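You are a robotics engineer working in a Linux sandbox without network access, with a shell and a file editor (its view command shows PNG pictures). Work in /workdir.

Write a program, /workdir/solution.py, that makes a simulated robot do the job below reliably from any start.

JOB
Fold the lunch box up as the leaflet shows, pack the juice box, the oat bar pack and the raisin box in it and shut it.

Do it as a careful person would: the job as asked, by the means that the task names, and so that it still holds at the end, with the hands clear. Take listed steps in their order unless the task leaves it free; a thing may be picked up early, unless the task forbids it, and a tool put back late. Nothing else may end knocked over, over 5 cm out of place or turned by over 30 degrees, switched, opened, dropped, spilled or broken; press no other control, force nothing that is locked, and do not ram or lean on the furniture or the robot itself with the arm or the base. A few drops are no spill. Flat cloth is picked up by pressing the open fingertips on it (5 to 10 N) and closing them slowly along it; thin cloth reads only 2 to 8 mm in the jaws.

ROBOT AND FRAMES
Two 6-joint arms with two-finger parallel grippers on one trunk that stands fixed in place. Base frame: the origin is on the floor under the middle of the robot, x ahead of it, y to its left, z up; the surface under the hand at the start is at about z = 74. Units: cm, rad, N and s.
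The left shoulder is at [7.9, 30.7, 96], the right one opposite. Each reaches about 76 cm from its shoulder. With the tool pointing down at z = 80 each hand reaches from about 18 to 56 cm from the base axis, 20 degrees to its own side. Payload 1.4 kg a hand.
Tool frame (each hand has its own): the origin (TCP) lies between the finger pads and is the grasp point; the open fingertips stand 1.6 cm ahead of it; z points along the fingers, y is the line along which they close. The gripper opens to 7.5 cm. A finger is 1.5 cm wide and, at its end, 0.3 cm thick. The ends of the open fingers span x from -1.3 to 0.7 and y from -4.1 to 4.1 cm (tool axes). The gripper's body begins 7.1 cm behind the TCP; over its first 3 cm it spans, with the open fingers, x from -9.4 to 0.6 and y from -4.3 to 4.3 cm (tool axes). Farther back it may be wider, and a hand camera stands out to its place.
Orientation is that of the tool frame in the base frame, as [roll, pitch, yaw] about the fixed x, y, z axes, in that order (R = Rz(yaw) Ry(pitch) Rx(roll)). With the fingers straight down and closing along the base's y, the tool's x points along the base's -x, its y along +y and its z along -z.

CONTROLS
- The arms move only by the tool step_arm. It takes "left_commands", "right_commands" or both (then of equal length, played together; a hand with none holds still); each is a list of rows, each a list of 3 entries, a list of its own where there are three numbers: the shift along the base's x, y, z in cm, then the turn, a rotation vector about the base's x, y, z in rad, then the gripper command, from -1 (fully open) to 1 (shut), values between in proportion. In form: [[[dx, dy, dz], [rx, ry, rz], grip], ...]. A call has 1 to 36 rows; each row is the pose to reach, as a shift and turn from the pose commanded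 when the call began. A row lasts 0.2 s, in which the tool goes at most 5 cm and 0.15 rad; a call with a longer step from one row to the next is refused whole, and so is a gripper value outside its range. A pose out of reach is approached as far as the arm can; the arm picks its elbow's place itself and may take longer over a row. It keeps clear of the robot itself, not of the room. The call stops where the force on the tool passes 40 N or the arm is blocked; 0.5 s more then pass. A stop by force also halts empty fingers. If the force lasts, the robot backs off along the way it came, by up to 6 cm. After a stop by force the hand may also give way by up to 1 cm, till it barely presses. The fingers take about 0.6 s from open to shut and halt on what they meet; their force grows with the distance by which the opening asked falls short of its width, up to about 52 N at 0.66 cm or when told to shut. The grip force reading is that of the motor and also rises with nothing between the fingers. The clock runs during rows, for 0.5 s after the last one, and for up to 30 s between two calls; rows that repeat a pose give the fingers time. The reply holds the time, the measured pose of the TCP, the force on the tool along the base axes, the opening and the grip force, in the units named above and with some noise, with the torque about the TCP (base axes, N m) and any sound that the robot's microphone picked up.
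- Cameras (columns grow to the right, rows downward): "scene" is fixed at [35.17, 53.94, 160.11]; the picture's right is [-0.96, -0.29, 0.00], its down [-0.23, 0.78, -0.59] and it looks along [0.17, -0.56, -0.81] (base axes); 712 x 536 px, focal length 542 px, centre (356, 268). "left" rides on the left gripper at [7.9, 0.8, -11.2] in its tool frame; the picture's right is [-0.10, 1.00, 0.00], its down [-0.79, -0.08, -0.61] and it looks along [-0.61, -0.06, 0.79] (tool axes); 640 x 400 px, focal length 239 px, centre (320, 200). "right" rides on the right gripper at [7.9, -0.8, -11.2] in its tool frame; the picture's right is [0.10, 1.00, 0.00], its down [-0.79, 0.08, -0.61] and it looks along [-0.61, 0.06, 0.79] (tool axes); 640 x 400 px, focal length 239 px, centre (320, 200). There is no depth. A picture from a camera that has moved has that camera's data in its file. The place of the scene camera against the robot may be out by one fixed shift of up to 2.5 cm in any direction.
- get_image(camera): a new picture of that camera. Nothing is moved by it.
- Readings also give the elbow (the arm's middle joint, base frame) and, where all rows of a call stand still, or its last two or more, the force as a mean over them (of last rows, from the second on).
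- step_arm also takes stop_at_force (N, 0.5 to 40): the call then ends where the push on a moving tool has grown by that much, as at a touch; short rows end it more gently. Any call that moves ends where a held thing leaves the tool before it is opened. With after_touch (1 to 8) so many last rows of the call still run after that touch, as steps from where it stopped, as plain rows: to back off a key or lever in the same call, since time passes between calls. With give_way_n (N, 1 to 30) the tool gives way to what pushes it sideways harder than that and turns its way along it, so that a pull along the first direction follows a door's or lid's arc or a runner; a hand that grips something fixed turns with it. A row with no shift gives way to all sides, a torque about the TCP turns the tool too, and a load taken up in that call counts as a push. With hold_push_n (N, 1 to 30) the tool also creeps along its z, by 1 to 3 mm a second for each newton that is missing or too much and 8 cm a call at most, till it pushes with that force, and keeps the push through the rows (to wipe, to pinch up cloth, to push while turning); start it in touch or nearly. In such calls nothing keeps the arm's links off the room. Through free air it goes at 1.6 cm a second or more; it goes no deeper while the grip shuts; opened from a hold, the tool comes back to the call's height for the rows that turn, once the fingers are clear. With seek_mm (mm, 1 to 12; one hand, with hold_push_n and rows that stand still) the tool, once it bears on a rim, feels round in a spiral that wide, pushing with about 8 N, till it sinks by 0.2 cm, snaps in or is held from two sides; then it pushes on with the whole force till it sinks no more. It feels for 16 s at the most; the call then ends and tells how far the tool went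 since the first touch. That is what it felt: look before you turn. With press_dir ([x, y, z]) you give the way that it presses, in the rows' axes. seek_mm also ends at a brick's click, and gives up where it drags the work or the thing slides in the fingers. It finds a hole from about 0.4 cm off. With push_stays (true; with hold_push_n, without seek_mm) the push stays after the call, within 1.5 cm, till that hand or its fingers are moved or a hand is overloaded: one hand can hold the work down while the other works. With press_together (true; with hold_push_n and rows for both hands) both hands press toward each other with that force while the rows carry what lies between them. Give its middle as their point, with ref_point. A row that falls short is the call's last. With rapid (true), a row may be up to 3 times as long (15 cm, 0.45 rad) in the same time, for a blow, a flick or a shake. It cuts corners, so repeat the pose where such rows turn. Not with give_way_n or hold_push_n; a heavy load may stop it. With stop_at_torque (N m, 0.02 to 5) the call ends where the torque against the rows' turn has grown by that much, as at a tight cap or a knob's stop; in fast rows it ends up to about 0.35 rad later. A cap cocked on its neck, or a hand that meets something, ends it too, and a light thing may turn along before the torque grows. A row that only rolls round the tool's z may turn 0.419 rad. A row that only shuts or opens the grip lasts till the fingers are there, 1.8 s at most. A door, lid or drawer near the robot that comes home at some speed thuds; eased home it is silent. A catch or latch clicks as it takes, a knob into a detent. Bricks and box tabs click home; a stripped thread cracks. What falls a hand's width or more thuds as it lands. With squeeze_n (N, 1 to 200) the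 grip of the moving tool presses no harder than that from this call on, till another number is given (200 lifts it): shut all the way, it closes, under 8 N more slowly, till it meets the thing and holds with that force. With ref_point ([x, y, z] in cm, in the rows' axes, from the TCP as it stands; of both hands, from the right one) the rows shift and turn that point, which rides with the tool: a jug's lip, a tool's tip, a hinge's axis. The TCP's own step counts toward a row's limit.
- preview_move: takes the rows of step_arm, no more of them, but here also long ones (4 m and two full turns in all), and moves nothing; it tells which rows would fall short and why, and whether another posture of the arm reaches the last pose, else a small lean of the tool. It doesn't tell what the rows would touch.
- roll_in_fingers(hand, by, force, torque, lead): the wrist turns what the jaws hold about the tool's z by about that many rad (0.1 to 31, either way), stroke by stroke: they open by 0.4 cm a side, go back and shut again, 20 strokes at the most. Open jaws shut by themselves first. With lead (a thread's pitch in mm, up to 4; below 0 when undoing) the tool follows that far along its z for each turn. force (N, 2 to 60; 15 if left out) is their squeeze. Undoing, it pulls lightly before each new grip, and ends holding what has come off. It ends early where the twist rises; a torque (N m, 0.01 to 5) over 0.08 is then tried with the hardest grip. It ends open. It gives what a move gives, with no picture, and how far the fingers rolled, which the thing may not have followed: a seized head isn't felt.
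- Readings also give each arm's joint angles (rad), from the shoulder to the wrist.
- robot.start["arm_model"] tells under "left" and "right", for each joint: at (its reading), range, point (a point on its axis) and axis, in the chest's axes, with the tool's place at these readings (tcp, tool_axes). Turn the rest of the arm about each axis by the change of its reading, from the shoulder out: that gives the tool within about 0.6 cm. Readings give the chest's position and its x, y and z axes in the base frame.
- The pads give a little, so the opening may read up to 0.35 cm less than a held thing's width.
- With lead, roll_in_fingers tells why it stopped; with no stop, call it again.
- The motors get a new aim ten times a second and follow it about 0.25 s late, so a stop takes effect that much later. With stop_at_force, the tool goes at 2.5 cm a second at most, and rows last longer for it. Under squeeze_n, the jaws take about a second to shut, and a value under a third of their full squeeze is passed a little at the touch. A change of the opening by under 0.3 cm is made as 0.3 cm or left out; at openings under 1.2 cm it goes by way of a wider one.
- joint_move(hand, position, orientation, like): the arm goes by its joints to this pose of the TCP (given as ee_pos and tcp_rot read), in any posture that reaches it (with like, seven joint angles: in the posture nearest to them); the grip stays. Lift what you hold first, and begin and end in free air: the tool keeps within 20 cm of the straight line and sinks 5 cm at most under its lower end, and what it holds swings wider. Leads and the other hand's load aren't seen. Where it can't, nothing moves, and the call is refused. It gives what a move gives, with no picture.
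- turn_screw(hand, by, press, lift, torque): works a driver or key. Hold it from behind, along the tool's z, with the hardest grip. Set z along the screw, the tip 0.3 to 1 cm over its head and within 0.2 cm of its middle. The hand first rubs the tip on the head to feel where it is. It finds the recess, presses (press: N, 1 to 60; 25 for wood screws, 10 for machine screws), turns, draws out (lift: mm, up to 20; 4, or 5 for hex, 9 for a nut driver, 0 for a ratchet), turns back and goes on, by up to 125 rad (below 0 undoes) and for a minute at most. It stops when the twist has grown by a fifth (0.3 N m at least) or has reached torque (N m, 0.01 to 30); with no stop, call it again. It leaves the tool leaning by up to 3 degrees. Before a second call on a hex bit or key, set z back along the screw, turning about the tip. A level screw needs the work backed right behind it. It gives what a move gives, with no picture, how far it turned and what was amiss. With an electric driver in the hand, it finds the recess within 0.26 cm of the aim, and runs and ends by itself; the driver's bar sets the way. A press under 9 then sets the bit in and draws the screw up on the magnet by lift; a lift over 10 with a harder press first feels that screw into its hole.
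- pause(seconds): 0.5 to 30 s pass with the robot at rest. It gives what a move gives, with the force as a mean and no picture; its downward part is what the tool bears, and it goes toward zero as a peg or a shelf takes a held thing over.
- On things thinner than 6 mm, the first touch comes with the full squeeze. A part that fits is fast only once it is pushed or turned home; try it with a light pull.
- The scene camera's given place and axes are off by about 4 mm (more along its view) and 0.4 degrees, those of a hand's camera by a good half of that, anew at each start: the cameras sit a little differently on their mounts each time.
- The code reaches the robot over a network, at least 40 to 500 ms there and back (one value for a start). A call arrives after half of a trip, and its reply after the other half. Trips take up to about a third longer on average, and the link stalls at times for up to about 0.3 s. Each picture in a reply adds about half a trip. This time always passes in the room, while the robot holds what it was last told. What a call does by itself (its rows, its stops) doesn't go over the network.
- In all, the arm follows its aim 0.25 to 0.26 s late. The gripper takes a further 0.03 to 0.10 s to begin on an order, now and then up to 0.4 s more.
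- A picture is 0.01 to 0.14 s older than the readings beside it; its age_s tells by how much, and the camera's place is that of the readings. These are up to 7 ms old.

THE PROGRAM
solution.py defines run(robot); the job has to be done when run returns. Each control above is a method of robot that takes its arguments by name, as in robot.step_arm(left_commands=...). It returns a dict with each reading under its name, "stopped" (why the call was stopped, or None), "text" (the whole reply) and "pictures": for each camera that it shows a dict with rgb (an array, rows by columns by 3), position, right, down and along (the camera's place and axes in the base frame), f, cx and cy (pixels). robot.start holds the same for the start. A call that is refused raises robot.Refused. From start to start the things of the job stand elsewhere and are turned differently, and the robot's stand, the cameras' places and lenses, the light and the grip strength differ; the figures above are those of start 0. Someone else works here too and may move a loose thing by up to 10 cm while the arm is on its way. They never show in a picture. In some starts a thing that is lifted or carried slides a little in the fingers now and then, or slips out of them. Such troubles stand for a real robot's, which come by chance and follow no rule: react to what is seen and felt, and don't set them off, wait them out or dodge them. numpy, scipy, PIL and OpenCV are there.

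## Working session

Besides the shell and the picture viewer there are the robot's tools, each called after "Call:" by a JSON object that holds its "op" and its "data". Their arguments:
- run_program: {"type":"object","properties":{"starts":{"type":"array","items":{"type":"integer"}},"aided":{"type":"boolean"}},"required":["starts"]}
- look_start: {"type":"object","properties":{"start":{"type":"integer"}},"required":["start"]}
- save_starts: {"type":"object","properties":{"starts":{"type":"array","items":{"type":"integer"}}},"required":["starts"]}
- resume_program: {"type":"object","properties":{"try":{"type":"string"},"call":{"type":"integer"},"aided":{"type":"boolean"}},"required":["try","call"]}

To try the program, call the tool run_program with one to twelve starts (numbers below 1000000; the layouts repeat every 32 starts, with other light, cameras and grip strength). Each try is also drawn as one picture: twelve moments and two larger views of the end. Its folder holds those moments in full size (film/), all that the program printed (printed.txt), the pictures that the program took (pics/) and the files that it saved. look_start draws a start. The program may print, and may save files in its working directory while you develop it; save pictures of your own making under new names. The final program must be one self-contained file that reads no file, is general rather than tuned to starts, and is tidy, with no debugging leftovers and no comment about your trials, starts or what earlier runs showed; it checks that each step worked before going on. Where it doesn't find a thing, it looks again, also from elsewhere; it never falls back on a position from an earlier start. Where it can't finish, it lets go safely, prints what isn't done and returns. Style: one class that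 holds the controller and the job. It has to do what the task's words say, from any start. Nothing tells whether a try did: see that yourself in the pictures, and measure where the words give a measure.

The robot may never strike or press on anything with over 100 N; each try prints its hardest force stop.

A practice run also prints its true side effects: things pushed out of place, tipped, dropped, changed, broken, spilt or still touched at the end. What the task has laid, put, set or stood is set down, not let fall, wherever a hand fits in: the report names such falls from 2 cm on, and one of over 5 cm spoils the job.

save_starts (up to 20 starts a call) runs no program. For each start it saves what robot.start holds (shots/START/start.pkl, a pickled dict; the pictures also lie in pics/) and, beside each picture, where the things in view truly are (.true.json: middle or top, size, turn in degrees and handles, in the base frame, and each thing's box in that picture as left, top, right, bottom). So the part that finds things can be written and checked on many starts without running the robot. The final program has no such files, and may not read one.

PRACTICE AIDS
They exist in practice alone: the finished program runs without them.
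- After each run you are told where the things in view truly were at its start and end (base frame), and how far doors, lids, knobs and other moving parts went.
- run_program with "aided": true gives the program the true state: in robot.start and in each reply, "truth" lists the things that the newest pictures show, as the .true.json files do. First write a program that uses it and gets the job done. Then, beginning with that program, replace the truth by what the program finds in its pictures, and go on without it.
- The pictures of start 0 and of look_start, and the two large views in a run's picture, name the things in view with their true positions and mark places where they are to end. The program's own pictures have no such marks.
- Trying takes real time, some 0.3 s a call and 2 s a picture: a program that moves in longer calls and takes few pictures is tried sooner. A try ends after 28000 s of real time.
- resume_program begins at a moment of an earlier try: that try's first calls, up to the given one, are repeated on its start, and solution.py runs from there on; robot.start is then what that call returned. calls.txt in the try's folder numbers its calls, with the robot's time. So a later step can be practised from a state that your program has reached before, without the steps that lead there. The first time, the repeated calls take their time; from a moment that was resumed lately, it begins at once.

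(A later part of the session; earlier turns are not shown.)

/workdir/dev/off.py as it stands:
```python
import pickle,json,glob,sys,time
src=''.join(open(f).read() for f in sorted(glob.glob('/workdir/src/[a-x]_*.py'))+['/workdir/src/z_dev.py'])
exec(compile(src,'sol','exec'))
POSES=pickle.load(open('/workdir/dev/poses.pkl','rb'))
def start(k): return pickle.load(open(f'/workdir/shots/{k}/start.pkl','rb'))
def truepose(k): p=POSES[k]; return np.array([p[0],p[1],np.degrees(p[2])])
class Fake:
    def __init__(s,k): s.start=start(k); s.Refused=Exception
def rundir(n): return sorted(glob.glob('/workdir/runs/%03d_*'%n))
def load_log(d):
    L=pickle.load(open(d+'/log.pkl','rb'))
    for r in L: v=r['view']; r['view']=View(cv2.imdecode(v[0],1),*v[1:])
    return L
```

```bash
cd /workdir; cat dev/f1.py dev/f2.py dev/f3.py dev/f5.py dev/f6.py dev/f7.py dev/f8.py | head -200; python3 -c "
import pickle,numpy as np
P=pickle.load(open('dev/poses.pkl','rb'))
for k in range(32): print(k, np.round([P[k][0],P[k][1],np.degrees(P[k][2])],0))
"; cat runs/088_start22/printed.txt | tail -60
```

```text
def run(robot):
    j=Dev(robot,'/workdir/runs/053_start22/ck_pos.pkl'); j.use_truth=True; j.edge=19
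    try:
        j.park('left')
        for s in (1,-1):
            j.fold_up(SIDE[s],6.2,0,3,[(-s*u,v) for u in (0,2,4) for v in (0,-1.5)],152)
        j.mark('sides')
        for s,t in ((1,-1),(1,1),(-1,-1),(-1,1)): j.fold_ear(s,t)
        j.mark('ears')
    finally: j.save()
def run(robot):
    global UNDERCUT
    j=Dev(robot,'/workdir/runs/056_start22/ck_pin.pkl'); j.use_truth=True; j.edge=19; j.quiet=True
    try:
        h='left'; s=1; L=6.2
        aim=partial(j.edge_aim,h,SIDE[1],0,-90)
        for UNDERCUT,roll,P in ((6,0,2.5),(6,0,4),(6,0,7),(3,0,5)):
            j.ROLL=(roll,)*4
            j.move({h: [raised(aim(L + 1), 1)]})
            j.move({h: [aim(L + 1, 0, 0, 1.5), aim(L - 0.3, 0, 0, 1.5), aim(L - 0.3, 0, P, 1.5)]}, speed=0.6)
            out=[]
            for a in (0,8,11,13,15,17,19,21,23,25,27,29,32):
                j.move({h:[aim(L-.3,a,P,0)._replace(opening=OPEN) if a<25 else aim(L-.3,24,P,-(a-24)*.24)]},speed=.6)
                j.robot.get_image(camera=h); th=j.true_angles().get(SIDE[1],np.nan)
                t=j.in_box_frame(j.where(h,j.aim[h].offset)[0])
                out.append('%d: %.1f %.2f %.2f|'%(a,th,t[0]-8.6-6.2*np.cos(np.radians(th)),t[2]-6.2*np.sin(np.radians(th))))
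                if t[0]<13.2: break
            print(UNDERCUT,roll,P,':',*out)
            j.move({h: [aim(L - 0.3, 24), raised(aim(L + 1.5, 10), 1)]}, speed=1.5)
    finally: j.save()
def span(j,hand,panel,along,facing,out,up,tilt,finger,opening=OPEN,push=(0,0),width=None):
    """finger +1 outer / -1 inner; out, up relative to the hinge; tilt>0: fingers point outward."""
    _,hinge,outward,_=PANELS[panel]; yaw=j.state[BOX[2]]; R=turn(2,np.radians(yaw))
    o=R@np.append(outward,0)
    tip=j.at(*(hinge+along*np.abs(outward[::-1])+out*outward),up)
    axes=tool_axes(facing+yaw,bearing(o),tilt)
    return Aim(tip,axes,opening,push[0]*o+push[1]*UP,finger*np.sign(axes[:,1]@o)*(opening if width is None else width)/2)
def run(robot):
    j=Dev(robot,'/workdir/runs/013_start22/ck_cal.pkl'); j.use_truth=True; j.quiet=True
    try:
        h='left'; k=0
        for tilt,N in ((-1.5,12),(-2.5,12),(-3.5,12),(-2.5,7),(-2.5,17),(-.5,12)):
          for s in (1,-1):
            A=lambda *a,**k: span(j,h,SIDE[s],0,-90,*a,**k)
            j.move({h:j.route(h,A(7.2,5,-3,1),5)},rest=2); j.loosen(1,3); j.look(h); r=6.2; out=[]
            for sq in (5,7,10,14):
                j.move({h:[A(r+.9,1,-4,1)]})
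                j.move({h:[A(r+.9,-.1,-4,1,push=(0,-1)),A(r-1.1,-.1,-4,1,push=(0,-1))]},speed=.5,rest=1)
                r=s*j.in_box_frame(j.where(h,j.aim[h].offset)[0])[0]-8.6
                j.move({h:[A(r-.3,0,-4,1,push=(0,-1)),A(r-3.85,0.07,tilt,0,push=(0,-N))]},speed=.5)
                j.move({h:[A(r-3.85,0.07,tilt,0,push=(0,-N),opening=0)]},rest=4,squeeze_n=sq)
                w=j.reading[h+'_gripper_width']
                j.move({h:[A(r-7.5,.15,t,-1,push=(0,-N),opening=0,width=w) for t in (tilt,0,2,4,6)]},speed=.5,rest=1)
                w2=j.reading[h+'_gripper_width']
                out.append('| %.2f %.2f %s'%(w,w2,'Y' if w2>6.3 else 'n'))
                j.move({h:[A(r-7.5,.15,0,-1,push=(0,-3),opening=OPEN),A(r,1.5,-3,1)]},squeeze_n=200)
            print(tilt,N,s,*out)
        j.peek()
    finally: j.save()
def run(robot):
    j=Dev(robot); out=[]; rng=np.random.default_rng(0)
    while len(out)<300:
        c=np.array([rng.uniform(30,46),rng.uniform(-5,25),TABLE]); A={}
        for h in HANDS:
            tip=c+(rng.uniform(-9,9),SIGN[h]*rng.uniform(-3,6),rng.choice([0,3,9])); o=bearing(tip-shoulder(h))
            A[h]=Aim(tip,tool_axes(o+rng.uniform(-110,110),o+rng.uniform(-60,60),rng.choice([0,15,32])))
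        path={h:[A[h]._replace(tip=A[h].tip+(0,SIGN[h]*d,0)) for d in np.arange(12,-3,-.5)] for h in HANDS}
        ok=[all(j.can_reach(h,path[h][k]) for h in HANDS) for k in range(30)]
        if sum(ok)<20: continue
        path={h:[a for a,o in zip(p,ok) if o] for h,p in path.items()}
        rows={h+'_commands':[[(tcp_of(a)-j.sent[h][0]).tolist(),rotvec_of(a.axes@j.sent[h][1].T).tolist(),1.] for a in p] for h,p in path.items()}
        try: r=robot.preview_move(**rows)
        except robot.Refused as e: continue
        out.append(({h:[tuple(a) for a in p] for h,p in path.items()},r['text']))
    pickle.dump(out,open('prev.pkl','wb'))
def run(robot):
    global UNDERCUT
    j=Dev(robot,'/workdir/runs/025_start22/ck_pos.pkl'); j.use_truth=True; j.quiet=True
    try:
        h='left'; L=6.2
        j.park('left'); j.press({'right':j.pose('right',(-5,0,.2),108,32,20)},HOLD); j.mark('pin')
        def A(r,ang=0,F=0,d=0,side=0,yaw=0):
            a=j.edge_aim(h,SIDE[1],0,-90+yaw,r,ang,F,d); return a._replace(axes=leaning(90+j.state[BOX[2]],side)@a.axes)
        def R():
            t=j.in_box_frame(j.where(h,j.aim[h].offset)[0]); return t[0]-14.8,t[2]
        j.move({h:j.route(h,raised(A(7.2),5),9)},rest=2); j.look(h)
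        for UNDERCUT,side,yaw in [(u,0,0) for u in (-1,1,2.5,4,7)]+[(1.5,s,y) for s,y in ((5,0),(-5,0),(5,10),(5,-10),(15,10),(15,-10))]:
            out=[]
            for F,d in ((1,.5),(2,.5),(2,2),(3.5,1),(5,1)):
                k=dict(side=side,yaw=yaw)
                j.move({h:[raised(A(7.2,**k),1),A(7.2,0,0,d,**k),A(5.9,0,0,d,**k),A(5.9,0,F,d,**k)]},speed=.4,rest=1); a=R()
                j.move({h:[A(5.9,0,F,**k),A(5.9,11,F,**k)]},speed=.4); b=R()
                out.append('| %5.2f %5.2f %s %5.2f'%(*a,'Y' if b[0]>a[0]-.45 else '.',b[0]))
                j.move({h:[A(5.9,11,**k),raised(A(7.2,**k),1.2)]})
            print('%4s %3s %3s'%(UNDERCUT,side,yaw),*out)
        j.peek()
    finally: j.save()
def run(robot):
    global UNDERCUT
    j=Dev(robot,'/workdir/runs/032_start22/ck_a.pkl'); j.use_truth=True; j.edge=19; j.quiet=True
    try:
        s=-1; panel=SIDE[s]; hand='left'; length=6.2
        work=[j.edge_aim("left", panel, -1, -90, length + 1)]
        j.hold_down('right',[(1,-1),(1,-2.5),(4,-1)],work+[raised(work[0],6)],[j.angles])
        aim=partial(j.edge_aim, hand, panel, -1, -90)
        j.travel(hand, raised(aim(length + 1), 5), 9, rest=2); j.look(hand)
        for UNDERCUT in (6,3.5,10):
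          for down,force,speed in ((1.5,4,.4),(6,4,.4),(6,4,1.5),(1.5,5.5,.4),(6,5.5,.4),(6,5.5,1.5),(1.5,7,1.5),(6,7,.4)):
            try:
                j.move({hand: [raised(aim(length + 1), 1)]})
                j.move({hand: [aim(length + 1, 0, 0, 1.5), aim(length - 0.1, 0, 0, 1.5),aim(length - 0.1, 0, 0, down), aim(length - 0.3, 0, force, down)]}, speed=0.6, rest=1)
                t=j.in_box_frame(j.where(hand, j.aim[hand].offset)[0]); F=j.reading['left_wrist_force']
                j.move({hand: [aim(length - 0.3, 0, force, 0),aim(length - 0.3, 11, force, -1.2)]}, speed=speed)
                t2=j.in_box_frame(j.where(hand, j.aim[hand].offset)[0]); F2=j.reading['left_wrist_force']
                j.robot.get_image(camera='left'); a=j.true_angles().get(panel); b=j.robot.fresh['lunch box']['centre'][0]
                print(UNDERCUT,down,force,speed,'->',a,b,t[[0,2]],F,t2[[0,2]],F2)
                j.move({hand: [aim(length - 0.3, 11), raised(aim(length + 1.5, 11), 1)]}, speed=2)
            except Failed as e: print(UNDERCUT,down,force,speed,e); j.move({hand: [raised(aim(length + 1.5, 11), 1)]}, speed=2)
          j.move({hand:[raised(aim(length + 1), 5)]},rest=2); j.loosen(.4,1); j.look(hand)
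    finally: j.save()
def run(robot):
    j=Dev(robot,'/workdir/runs/025_start22/ck_pos.pkl'); j.use_truth=True; j.edge=19
    try:
        s=1; panel=SIDE[s]; posture=-90,-90,20
        work = [j.edge_aim("left", panel, 0, -90, 6.2, a) for a in (0, 60)]
        work += [raised(work[0], 6)] + [j.carry_aim("left", panel, 3, posture, 4.5, a) for a in (30, 60, 100, 152)]
        j.hold_down("right", *j.best_hold("right", [(-s*u,v) for u in (0,2,4) for v in (0,-1.5)], work, j.folded(panel, 90, 150)), 24)
        j.catch_edge("left", panel, 0, 6.2, -90)
        j.mark('c')
        for angle,wait in ((150,1),(150,15),(150,60),(165,1)):
            j.crease("left", panel, 3, 6.2, angle, posture, wait)
            j.robot.pause(seconds=20); j.peek('later','left')
    finally: j.save()
0 [44. -3. 31.]
1 [48. 16. -6.]
2 [49. 13. 26.]
3 [  42.   22. -172.]
4 [ 40.  25. -41.]
5 [ 47.   8. 130.]
6 [38. 10. -1.]
7 [49. 16.  2.]
8 [51. 15.  3.]
9 [46. 17. 59.]
10 [ 50.  19. -22.]
11 [40. 26. 46.]
12 [47. 32. 39.]
13 [ 34.  17. -15.]
14 [41. 27. -4.]
15 [ 43.  18. -17.]
16 [47. 12. 17.]
17 [ 50.   3. 108.]
18 [ 48.  25. -17.]
19 [ 34.  15. 175.]
20 [48.  8. 19.]
21 [49.  9. -7.]
22 [39. 14. 13.]
23 [ 50.  23. 179.]
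24 [ 43.  17. -11.]
25 [38. 31.  5.]
26 [ 49.  14. -23.]
27 [ 40.  15. -16.]
28 [42.  1. 22.]
29 [ 51.  19. 144.]
30 [34. 10.  7.]
31 [ 33.   7. -21.]
 sight 346 j [ 52.4 -18.4 145.3] miss 0.18 (52.2 -18.5 75.5 yaw -35.0 t0)
 sight 348 j [ 52.5 -18.6 145.2] miss 0.16 (52.2 -18.5 75.5 yaw -35.0 t0)
   gripped r aim [ 13.1 -19.3   1.1] err [-0.2  0.  -0.3] F [-0.8, -0.1, 0.3] w 4.18
 look 352 r 166/213 box [39.5  0.7 -0.2] (39.5 0.8 -1.0 t0) 
   leaving r aim [ 4.4 -0.4  1.5] err [-0.2 -0.1 -0.1] F [-1.5, -1.1, 0.2] w 4.18
 sight 356 j [43.6  1.5 90. ] miss 0.31 (43.6 0.4 75.7 yaw 89.0 t0)
== j call 356 t 895.2
 sight 358 o [ 38.  -23.3  62.4] miss 1.13 (36.4 -24.3 74.9 yaw -127.0 t0)
 sight 360 o [ 36.5 -24.3  53.8] miss 0.27 (36.4 -24.3 74.9 yaw -127.0 t0)
 sight 362 o [ 36.4 -24.3  54.1] miss 0.21 (36.4 -24.3 74.9 yaw -127.0 t0)
   gripped r aim [ -3.  -25.    0.5] err [-0.3 -0.1 -0.3] F [0.0, -0.2, -0.3] w 3.17
 look 366 r 150/190 box [39.5  0.7 -0.2] (39.5 0.8 -1.0 t0) 
   leaving r aim [0.3 0.3 0.7] err [-0.2 -0.1  0.1] F [-0.4, 0.0, 1.1] w 3.17
 sight 370 o [ 36.4  -1.  183.1] miss 2.99 (39.7 1.2 75.1 yaw -90.0 t0)
== o call 370 t 928.3
 sight 372 r None None
 sight 374 r [ 22.9 -16.9  37.5] miss 0.24 (22.9 -16.9 75.0 yaw 37.0 t0)
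 sight 376 r [ 22.9 -16.9  36.9] miss 0.23 (22.9 -16.9 75.0 yaw 37.0 t0)
 sight 378 r [ 22.7 -17.1  38.1] miss 0.17 (22.9 -16.9 75.0 yaw 37.0 t0)
   gripped r aim [-16.8 -17.9   0.5] err [-0.2 -0.1 -0.2] F [0.0, 0.3, -0.1] w 3.96
   leaving r aim [ -9.4 -30.8   0.5] err [-0.1 -0.1 -0. ] F [-0.5, 0.3, 0.8] w 3.96
 sight 386 r [ 29.8 -29.7  89. ] miss 0.21 (29.8 -29.6 75.0 yaw 89.0 t0)
 sight 388 r [ 29.7 -29.7  90. ] miss 0.19 (29.8 -29.6 75.0 yaw 89.0 t0)
   gripped r aim [ -9.7 -30.4   0.5] err [-0.3 -0.  -0.1] F [-0.3, -0.2, 0.2] w 3.96
 look 392 r 139/171 box [40.6  0.5  0.6] (40.7 0.7 0.0 t0) 
   leaving r aim [-4.3 -0.8  0.9] err [-0.5 -0.1  0.5] F [-1.5, -0.7, 3.1] w 3.94
 sight 396 r [35.8  0.5 87. ] miss 0.32 (35.9 -0.3 75.2 yaw 90.0 t0)
== r call 396 t 992.3
 peek 397 packed (40.7 0.7 0.0 t0) Eb+=87 B=40
 peek 402 half (40.7 0.4 1.0 t0) Eb-=90 B=90 L=44 W+=96 Fl=75
== half call 402 t 1008.4
    l aim [-1.   2.4 10.5] err [-0.  -0.   0.1] F [-2.0, 0.6, 0.7] w 0.0
    r aim [-1.  -5.7 13.1] err [-0.1  0.1 -0.3] F [0.1, -0.8, 1.3] w 0.0
 peek 405 (48, np.float64(75.06833582928877)) (40.7 0.4 1.0 t0) Eb+=90 Fl=84
7.823206086706945
    l aim [-1.   2.4 10.5] err [-0.  -0.   0.1] F [-0.7, 1.9, 0.9] w 0.0
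    r aim [-1.  -5.4 12.7] err [-0.1  0.2 -0.3] F [-2.6, -1.8, 0.5] w 0.0
 peek 407 (48, 85) (40.7 0.4 1.0 t0) Fl=92
7.371365082982052
    l aim [-1.   2.3 10.4] err [-0.1 -0.1  0.1] F [-1.8, 2.8, 0.9] w 0.0
    r aim [-1.  -4.9 11.6] err [-0.2  0.2 -0.2] F [1.1, -0.8, 0.6] w 0.0
 peek 409 (50, 100) (40.7 0.4 1.0 t0) Ef+=90 L=46 Fl=105
6.599836700166548
    l aim [-1.   2.  10.1] err [-0.1 -0.1  0.1] F [-0.8, 1.2, 1.6] w 0.0
    r aim [-1.  -4.6 10.5] err [-0.1  0.3  0.1] F [2.2, -0.8, 1.6] w 0.0
 peek 411 (54, 112) (40.7 0.4 1.0 t0) Ef-=90 L=50 Fl=116
5.918205099078661
    l aim [-1.   1.4  9.2] err [-0.1 -0.1  0.1] F [-1.1, 2.1, 0.2] w 0.0
    r aim [-1.  -5.2  8.5] err [-0.1  0.3  0.1] F [-3.9, -1.5, 0.8] w 0.0
 peek 413 (64, 112) (40.7 0.4 1.0 t0) Ef+=90 L=61 Fl=119
5.900618559115943
    l aim [-1.   1.   8.1] err [-0.1  0.1  0.1] F [-0.3, 1.8, 0.7] w 0.0
    r aim [-1.  -5.6  6.2] err [-0.   0.3  0.2] F [0.3, 0.3, 2.2] w 0.0
 peek 415 (75, 108) (40.7 0.4 1.0 t0) L=74 Fl=114
6.128867286928299
 peek 417 in (40.7 0.4 1.0 t0) Fl=99
 peek 420 pressed (40.7 0.3 1.0 t0) S-=90 S+=89 B=90 L=92 Fl=88
 peek 422 free (40.7 0.3 1.0 t0) B=88
 peek 424 later (40.7 0.4 1.0 t0) Eb+=90
{1: 89.4, 2: 89.4, 4: 89.5, 5: 89.6, 6: 89.5, 7: 89.6, 8: 85.1, 9: 94.2, 10: 88.1, 11: 92.2, 12: 89.7, 13: 95.9, 14: 87.7}
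```

View /workdir/dev/scenes0.png

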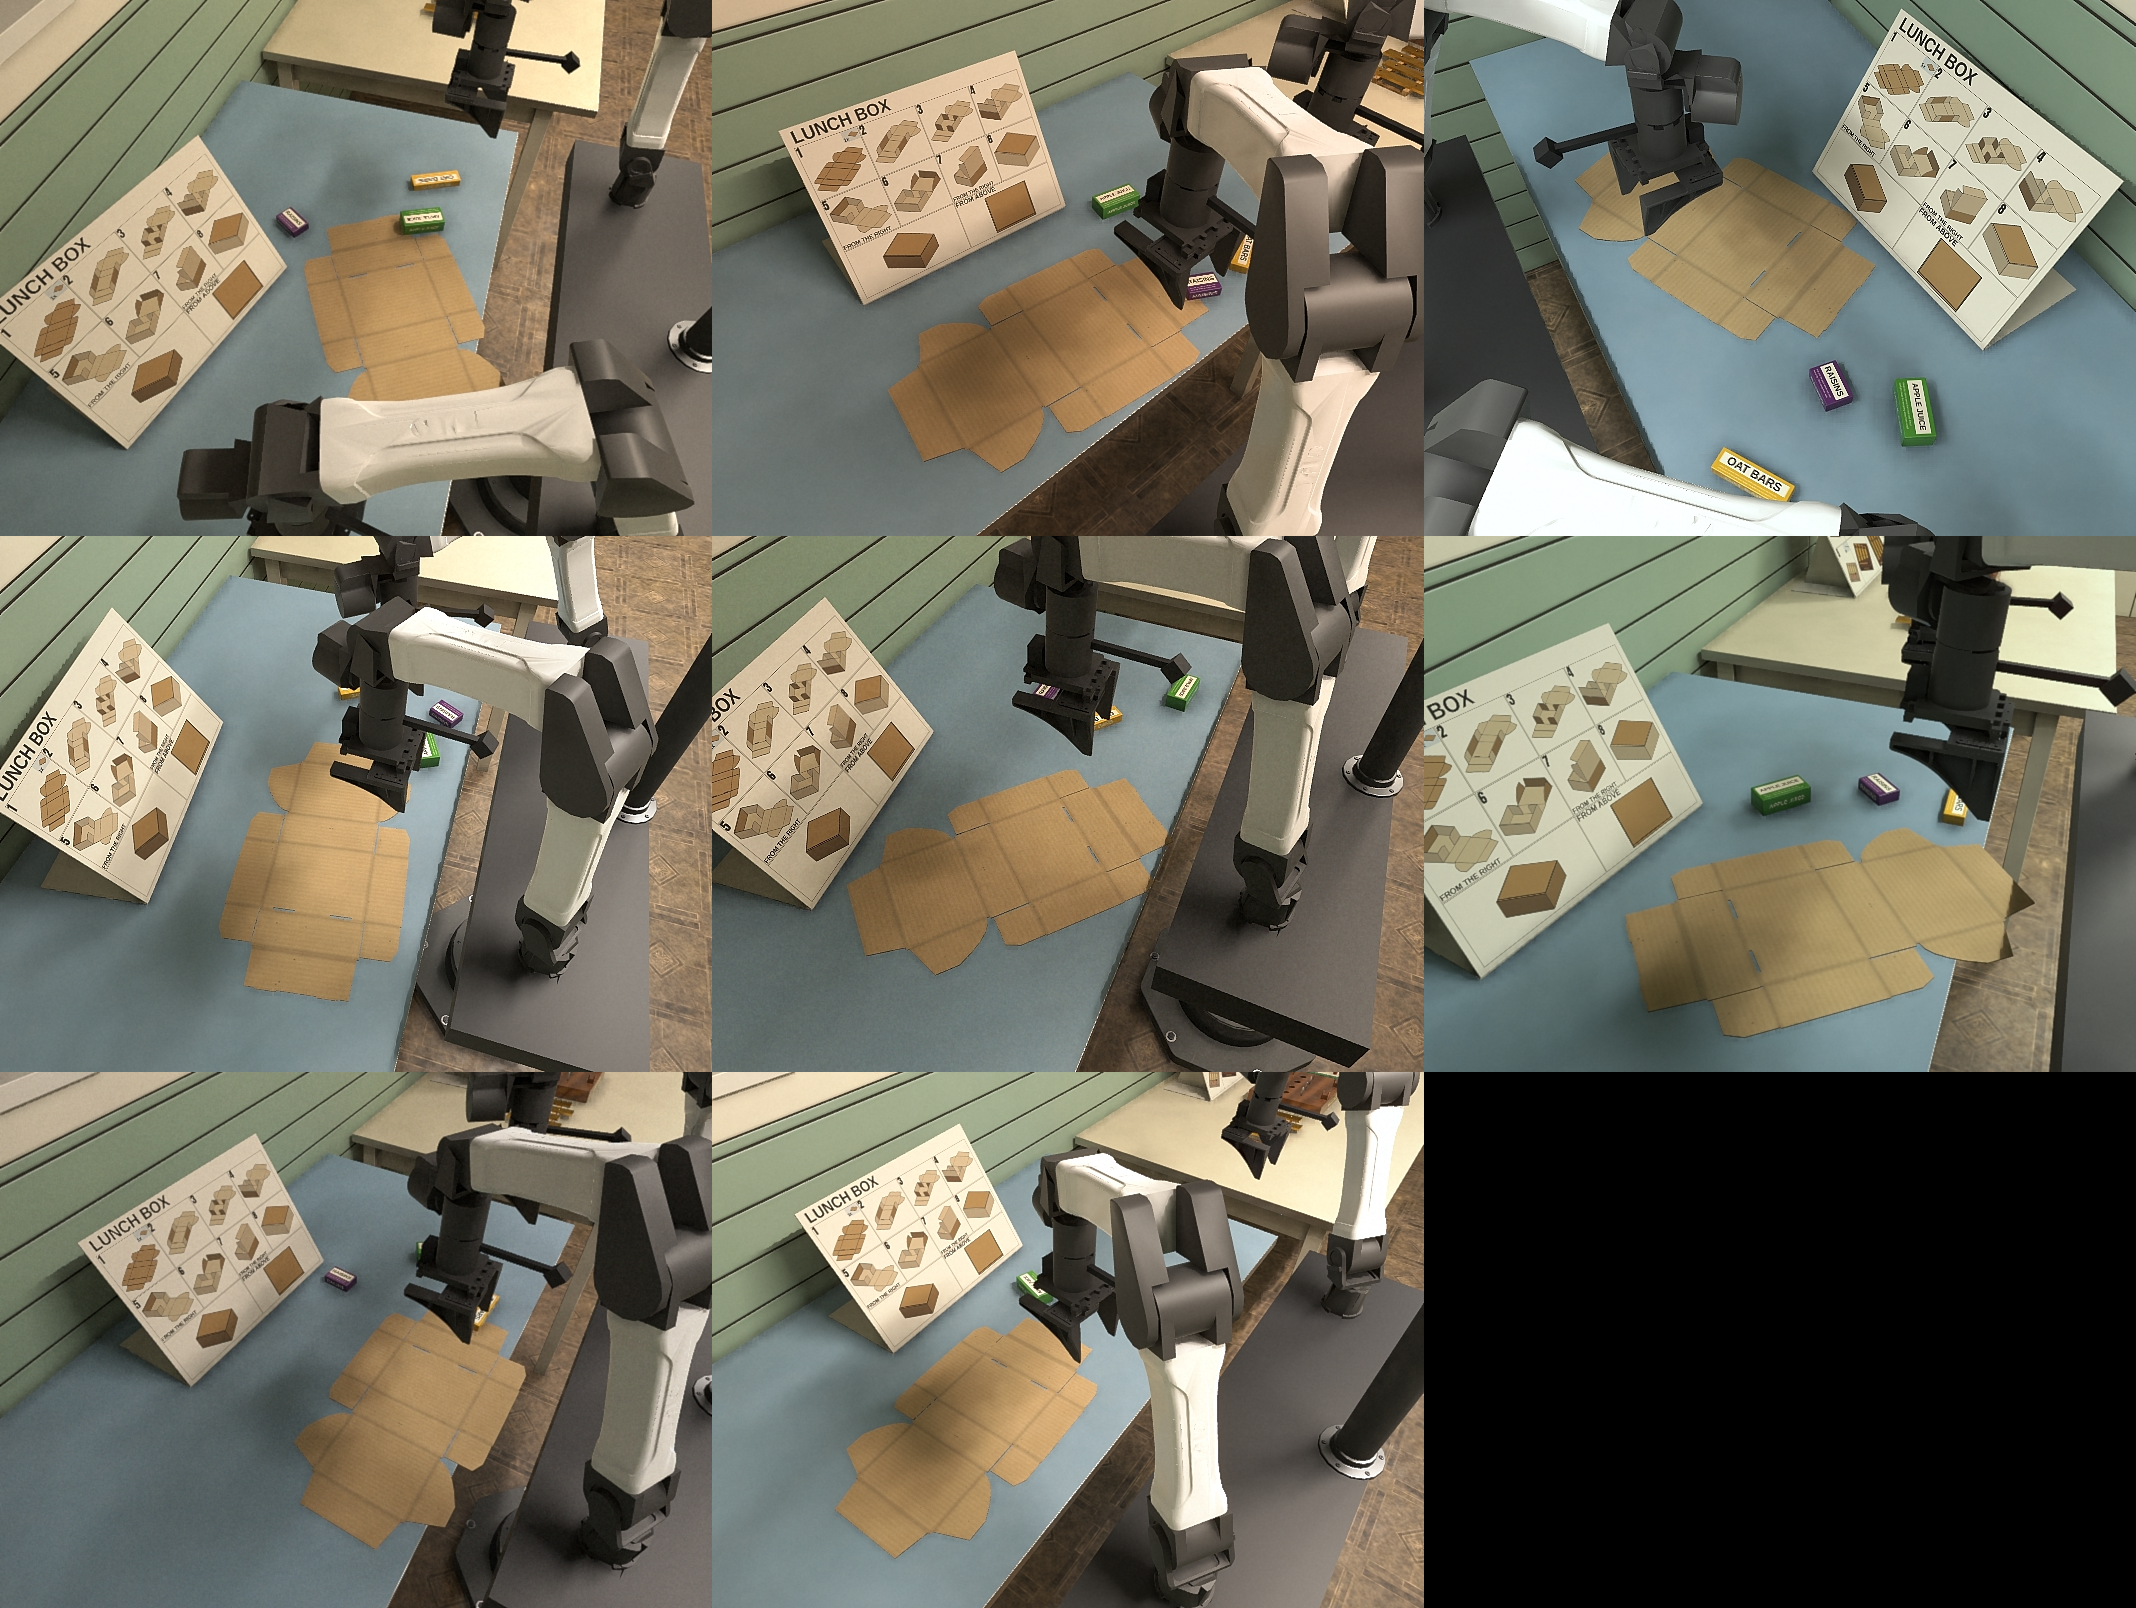

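```bash
cd /workdir; python3 -c "
import pickle,numpy as np,json
np.set_printoptions(precision=1,suppress=True)
L=pickle.load(open('dev/leaflet.pkl','rb')); print(type(L), L[0], L[19])
P=pickle.load(open('dev/packs.pkl','rb')); print(P[0])
t=json.load(open('shots/19/pics/000_scene.true.json')); print([ (x['name']) for x in (t if isinstance(t,list) else t['things'])])
"; grep -l leaflet.pkl dev/*.py; ls runs/088_start22; tail -3 runs/088_start22/calls.txt
```

```text
dev/t18.py
calls.txt
ck_half.pkl
ck_j.pkl
ck_o.pkl
ck_r.pkl
film
film.png
log.pkl
pics
printed.txt
solution.py
422 1045.4 s get_image
423 1049.5 s step_arm
424 1049.7 s get_imageTraceback (most recent call last):
  File "<string>", line 4, in <module>
    L=pickle.load(open('dev/leaflet.pkl','rb')); print(type(L), L[0], L[19])
                                                                ~^^^
KeyError: 0
```

```bash
cd /workdir; cat dev/t18.py | head -40; python3 -c "
import pickle,numpy as np,json
np.set_printoptions(precision=1,suppress=True)
L=pickle.load(open('dev/leaflet.pkl','rb')); print({k:str(v)[:150] for k,v in list(L.items())[:3]})
P=pickle.load(open('dev/packs.pkl','rb')); print(P[0])
t=json.load(open('shots/19/pics/000_scene.true.json')); print([ (x['name']) for x in (t if isinstance(t,list) else t['things'])])
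"
```

```text
exec(open('off.py').read())
P=pickle.load(open('packs.pkl','rb'))
LF={}
out=[]
for k in range(32):
    for f in glob.glob(f'/workdir/shots/{k}/**/*.true.json',recursive=True):
        d=json.load(open(f)); d=d if isinstance(d,list) else d.get('things',d)
        for t in d:
            if t['name']=='leaflet': LF[k]=(*t['centre'],t['yaw'])
    if k in LF:
        c=LF[k]; A=turn(2,np.radians(c[3]))
        ds=[np.linalg.norm(np.maximum(0,np.abs((np.array(p[:3])-c[:3])@A)[:2]-(21,9.65))) for p in P[k].values()]
        out.append('%d: %.0f %.0f %.0f d%.0f'%(k,c[0],c[1],c[3],min(ds)))
print(' | '.join(out)); pickle.dump(LF,open('leaflet.pkl','wb'))
SZ={'juice box':(8.5,4.2,3),'oat bar pack':(10.5,3.2,1.8),'raisin box':(6,4,2)}
H={n:[] for n in list(SZ)+['all']}
for k in range(32):
    s=start(k)
    for cam in('scene','right'):
        v=LunchBoxJob.view_of(s['pictures'][cam]); t=np.dstack(tints(v.rgb*white_balance(v.rgb),1))
        rest=np.ones(t.shape[:2],np.uint8)
        for n,p in P[k].items():
            c=np.array(list(product((-.5,.5),repeat=3)))*SZ[n]@turn(2,np.radians(p[3])).T+p[:3]
            if ((c-v.eye)@v.axes)[:,2].min()<3: continue
            m=np.zeros(t.shape[:2],np.uint8); cv2.fillConvexPoly(m,cv2.convexHull(project(v,c).astype(np.int32)),1); H[n].append(t[m>0]); rest[grow(m,25)]=0
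        H['all'].append(t[rest>0][::5])
im=np.zeros((500,900,3))
def hist(a): a=np.vstack(a); return np.histogram2d(a[:,1],a[:,0],(500,900),((-1,1.5),(-1.5,3)))[0][::-1]
ims=[]
for n in H:
    h=np.log1p(cv2.GaussianBlur(hist(H[n]),(0,0),1.5)*5); h=cv2.applyColorMap((h/h.max()*255).astype(np.uint8),cv2.COLORMAP_INFERNO)
    for w in np.arange(-1,3,.5): cv2.line(h,(int((w+1.5)*200),0),(int((w+1.5)*200),500),(90,90,90) if w else (255,255,255))
    for g in np.arange(-.5,1.5,.25): cv2.line(h,(0,int(500-(g+1)*200)),(900,int(500-(g+1)*200)),(90,90,90) if g else (255,255,255))
    ims.append(h[100:450,150:750])
cv2.imwrite('v.png',np.vstack([np.hstack(ims[:2]),np.hstack(ims[2:])]))
{25: '(69.6, 24.7, 87.3, -101.0)'}
{'juice box': (np.float64(42.5), np.float64(-21.5), np.float64(75.6), 26.0), 'oat bar pack': (np.float64(42.4), np.float64(-34.4), np.float64(74.9), 26.0), 'raisin box': (np.float64(68.1), np.float64(-14.0), np.float64(75.0), 148.0)}
['lunch box', 'juice box', 'lunch box inside', 'oat bar pack', 'raisin box', 'lunch box back wall', 'lunch box right back ear', 'lunch box right lid wing', 'lunch box lid', 'lunch box right side', 'lunch box lid flap', 'lunch box left back ear', 'lunch box left lid wing', 'lunch box left side', 'lunch box right front ear', 'lunch box front wall']
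```

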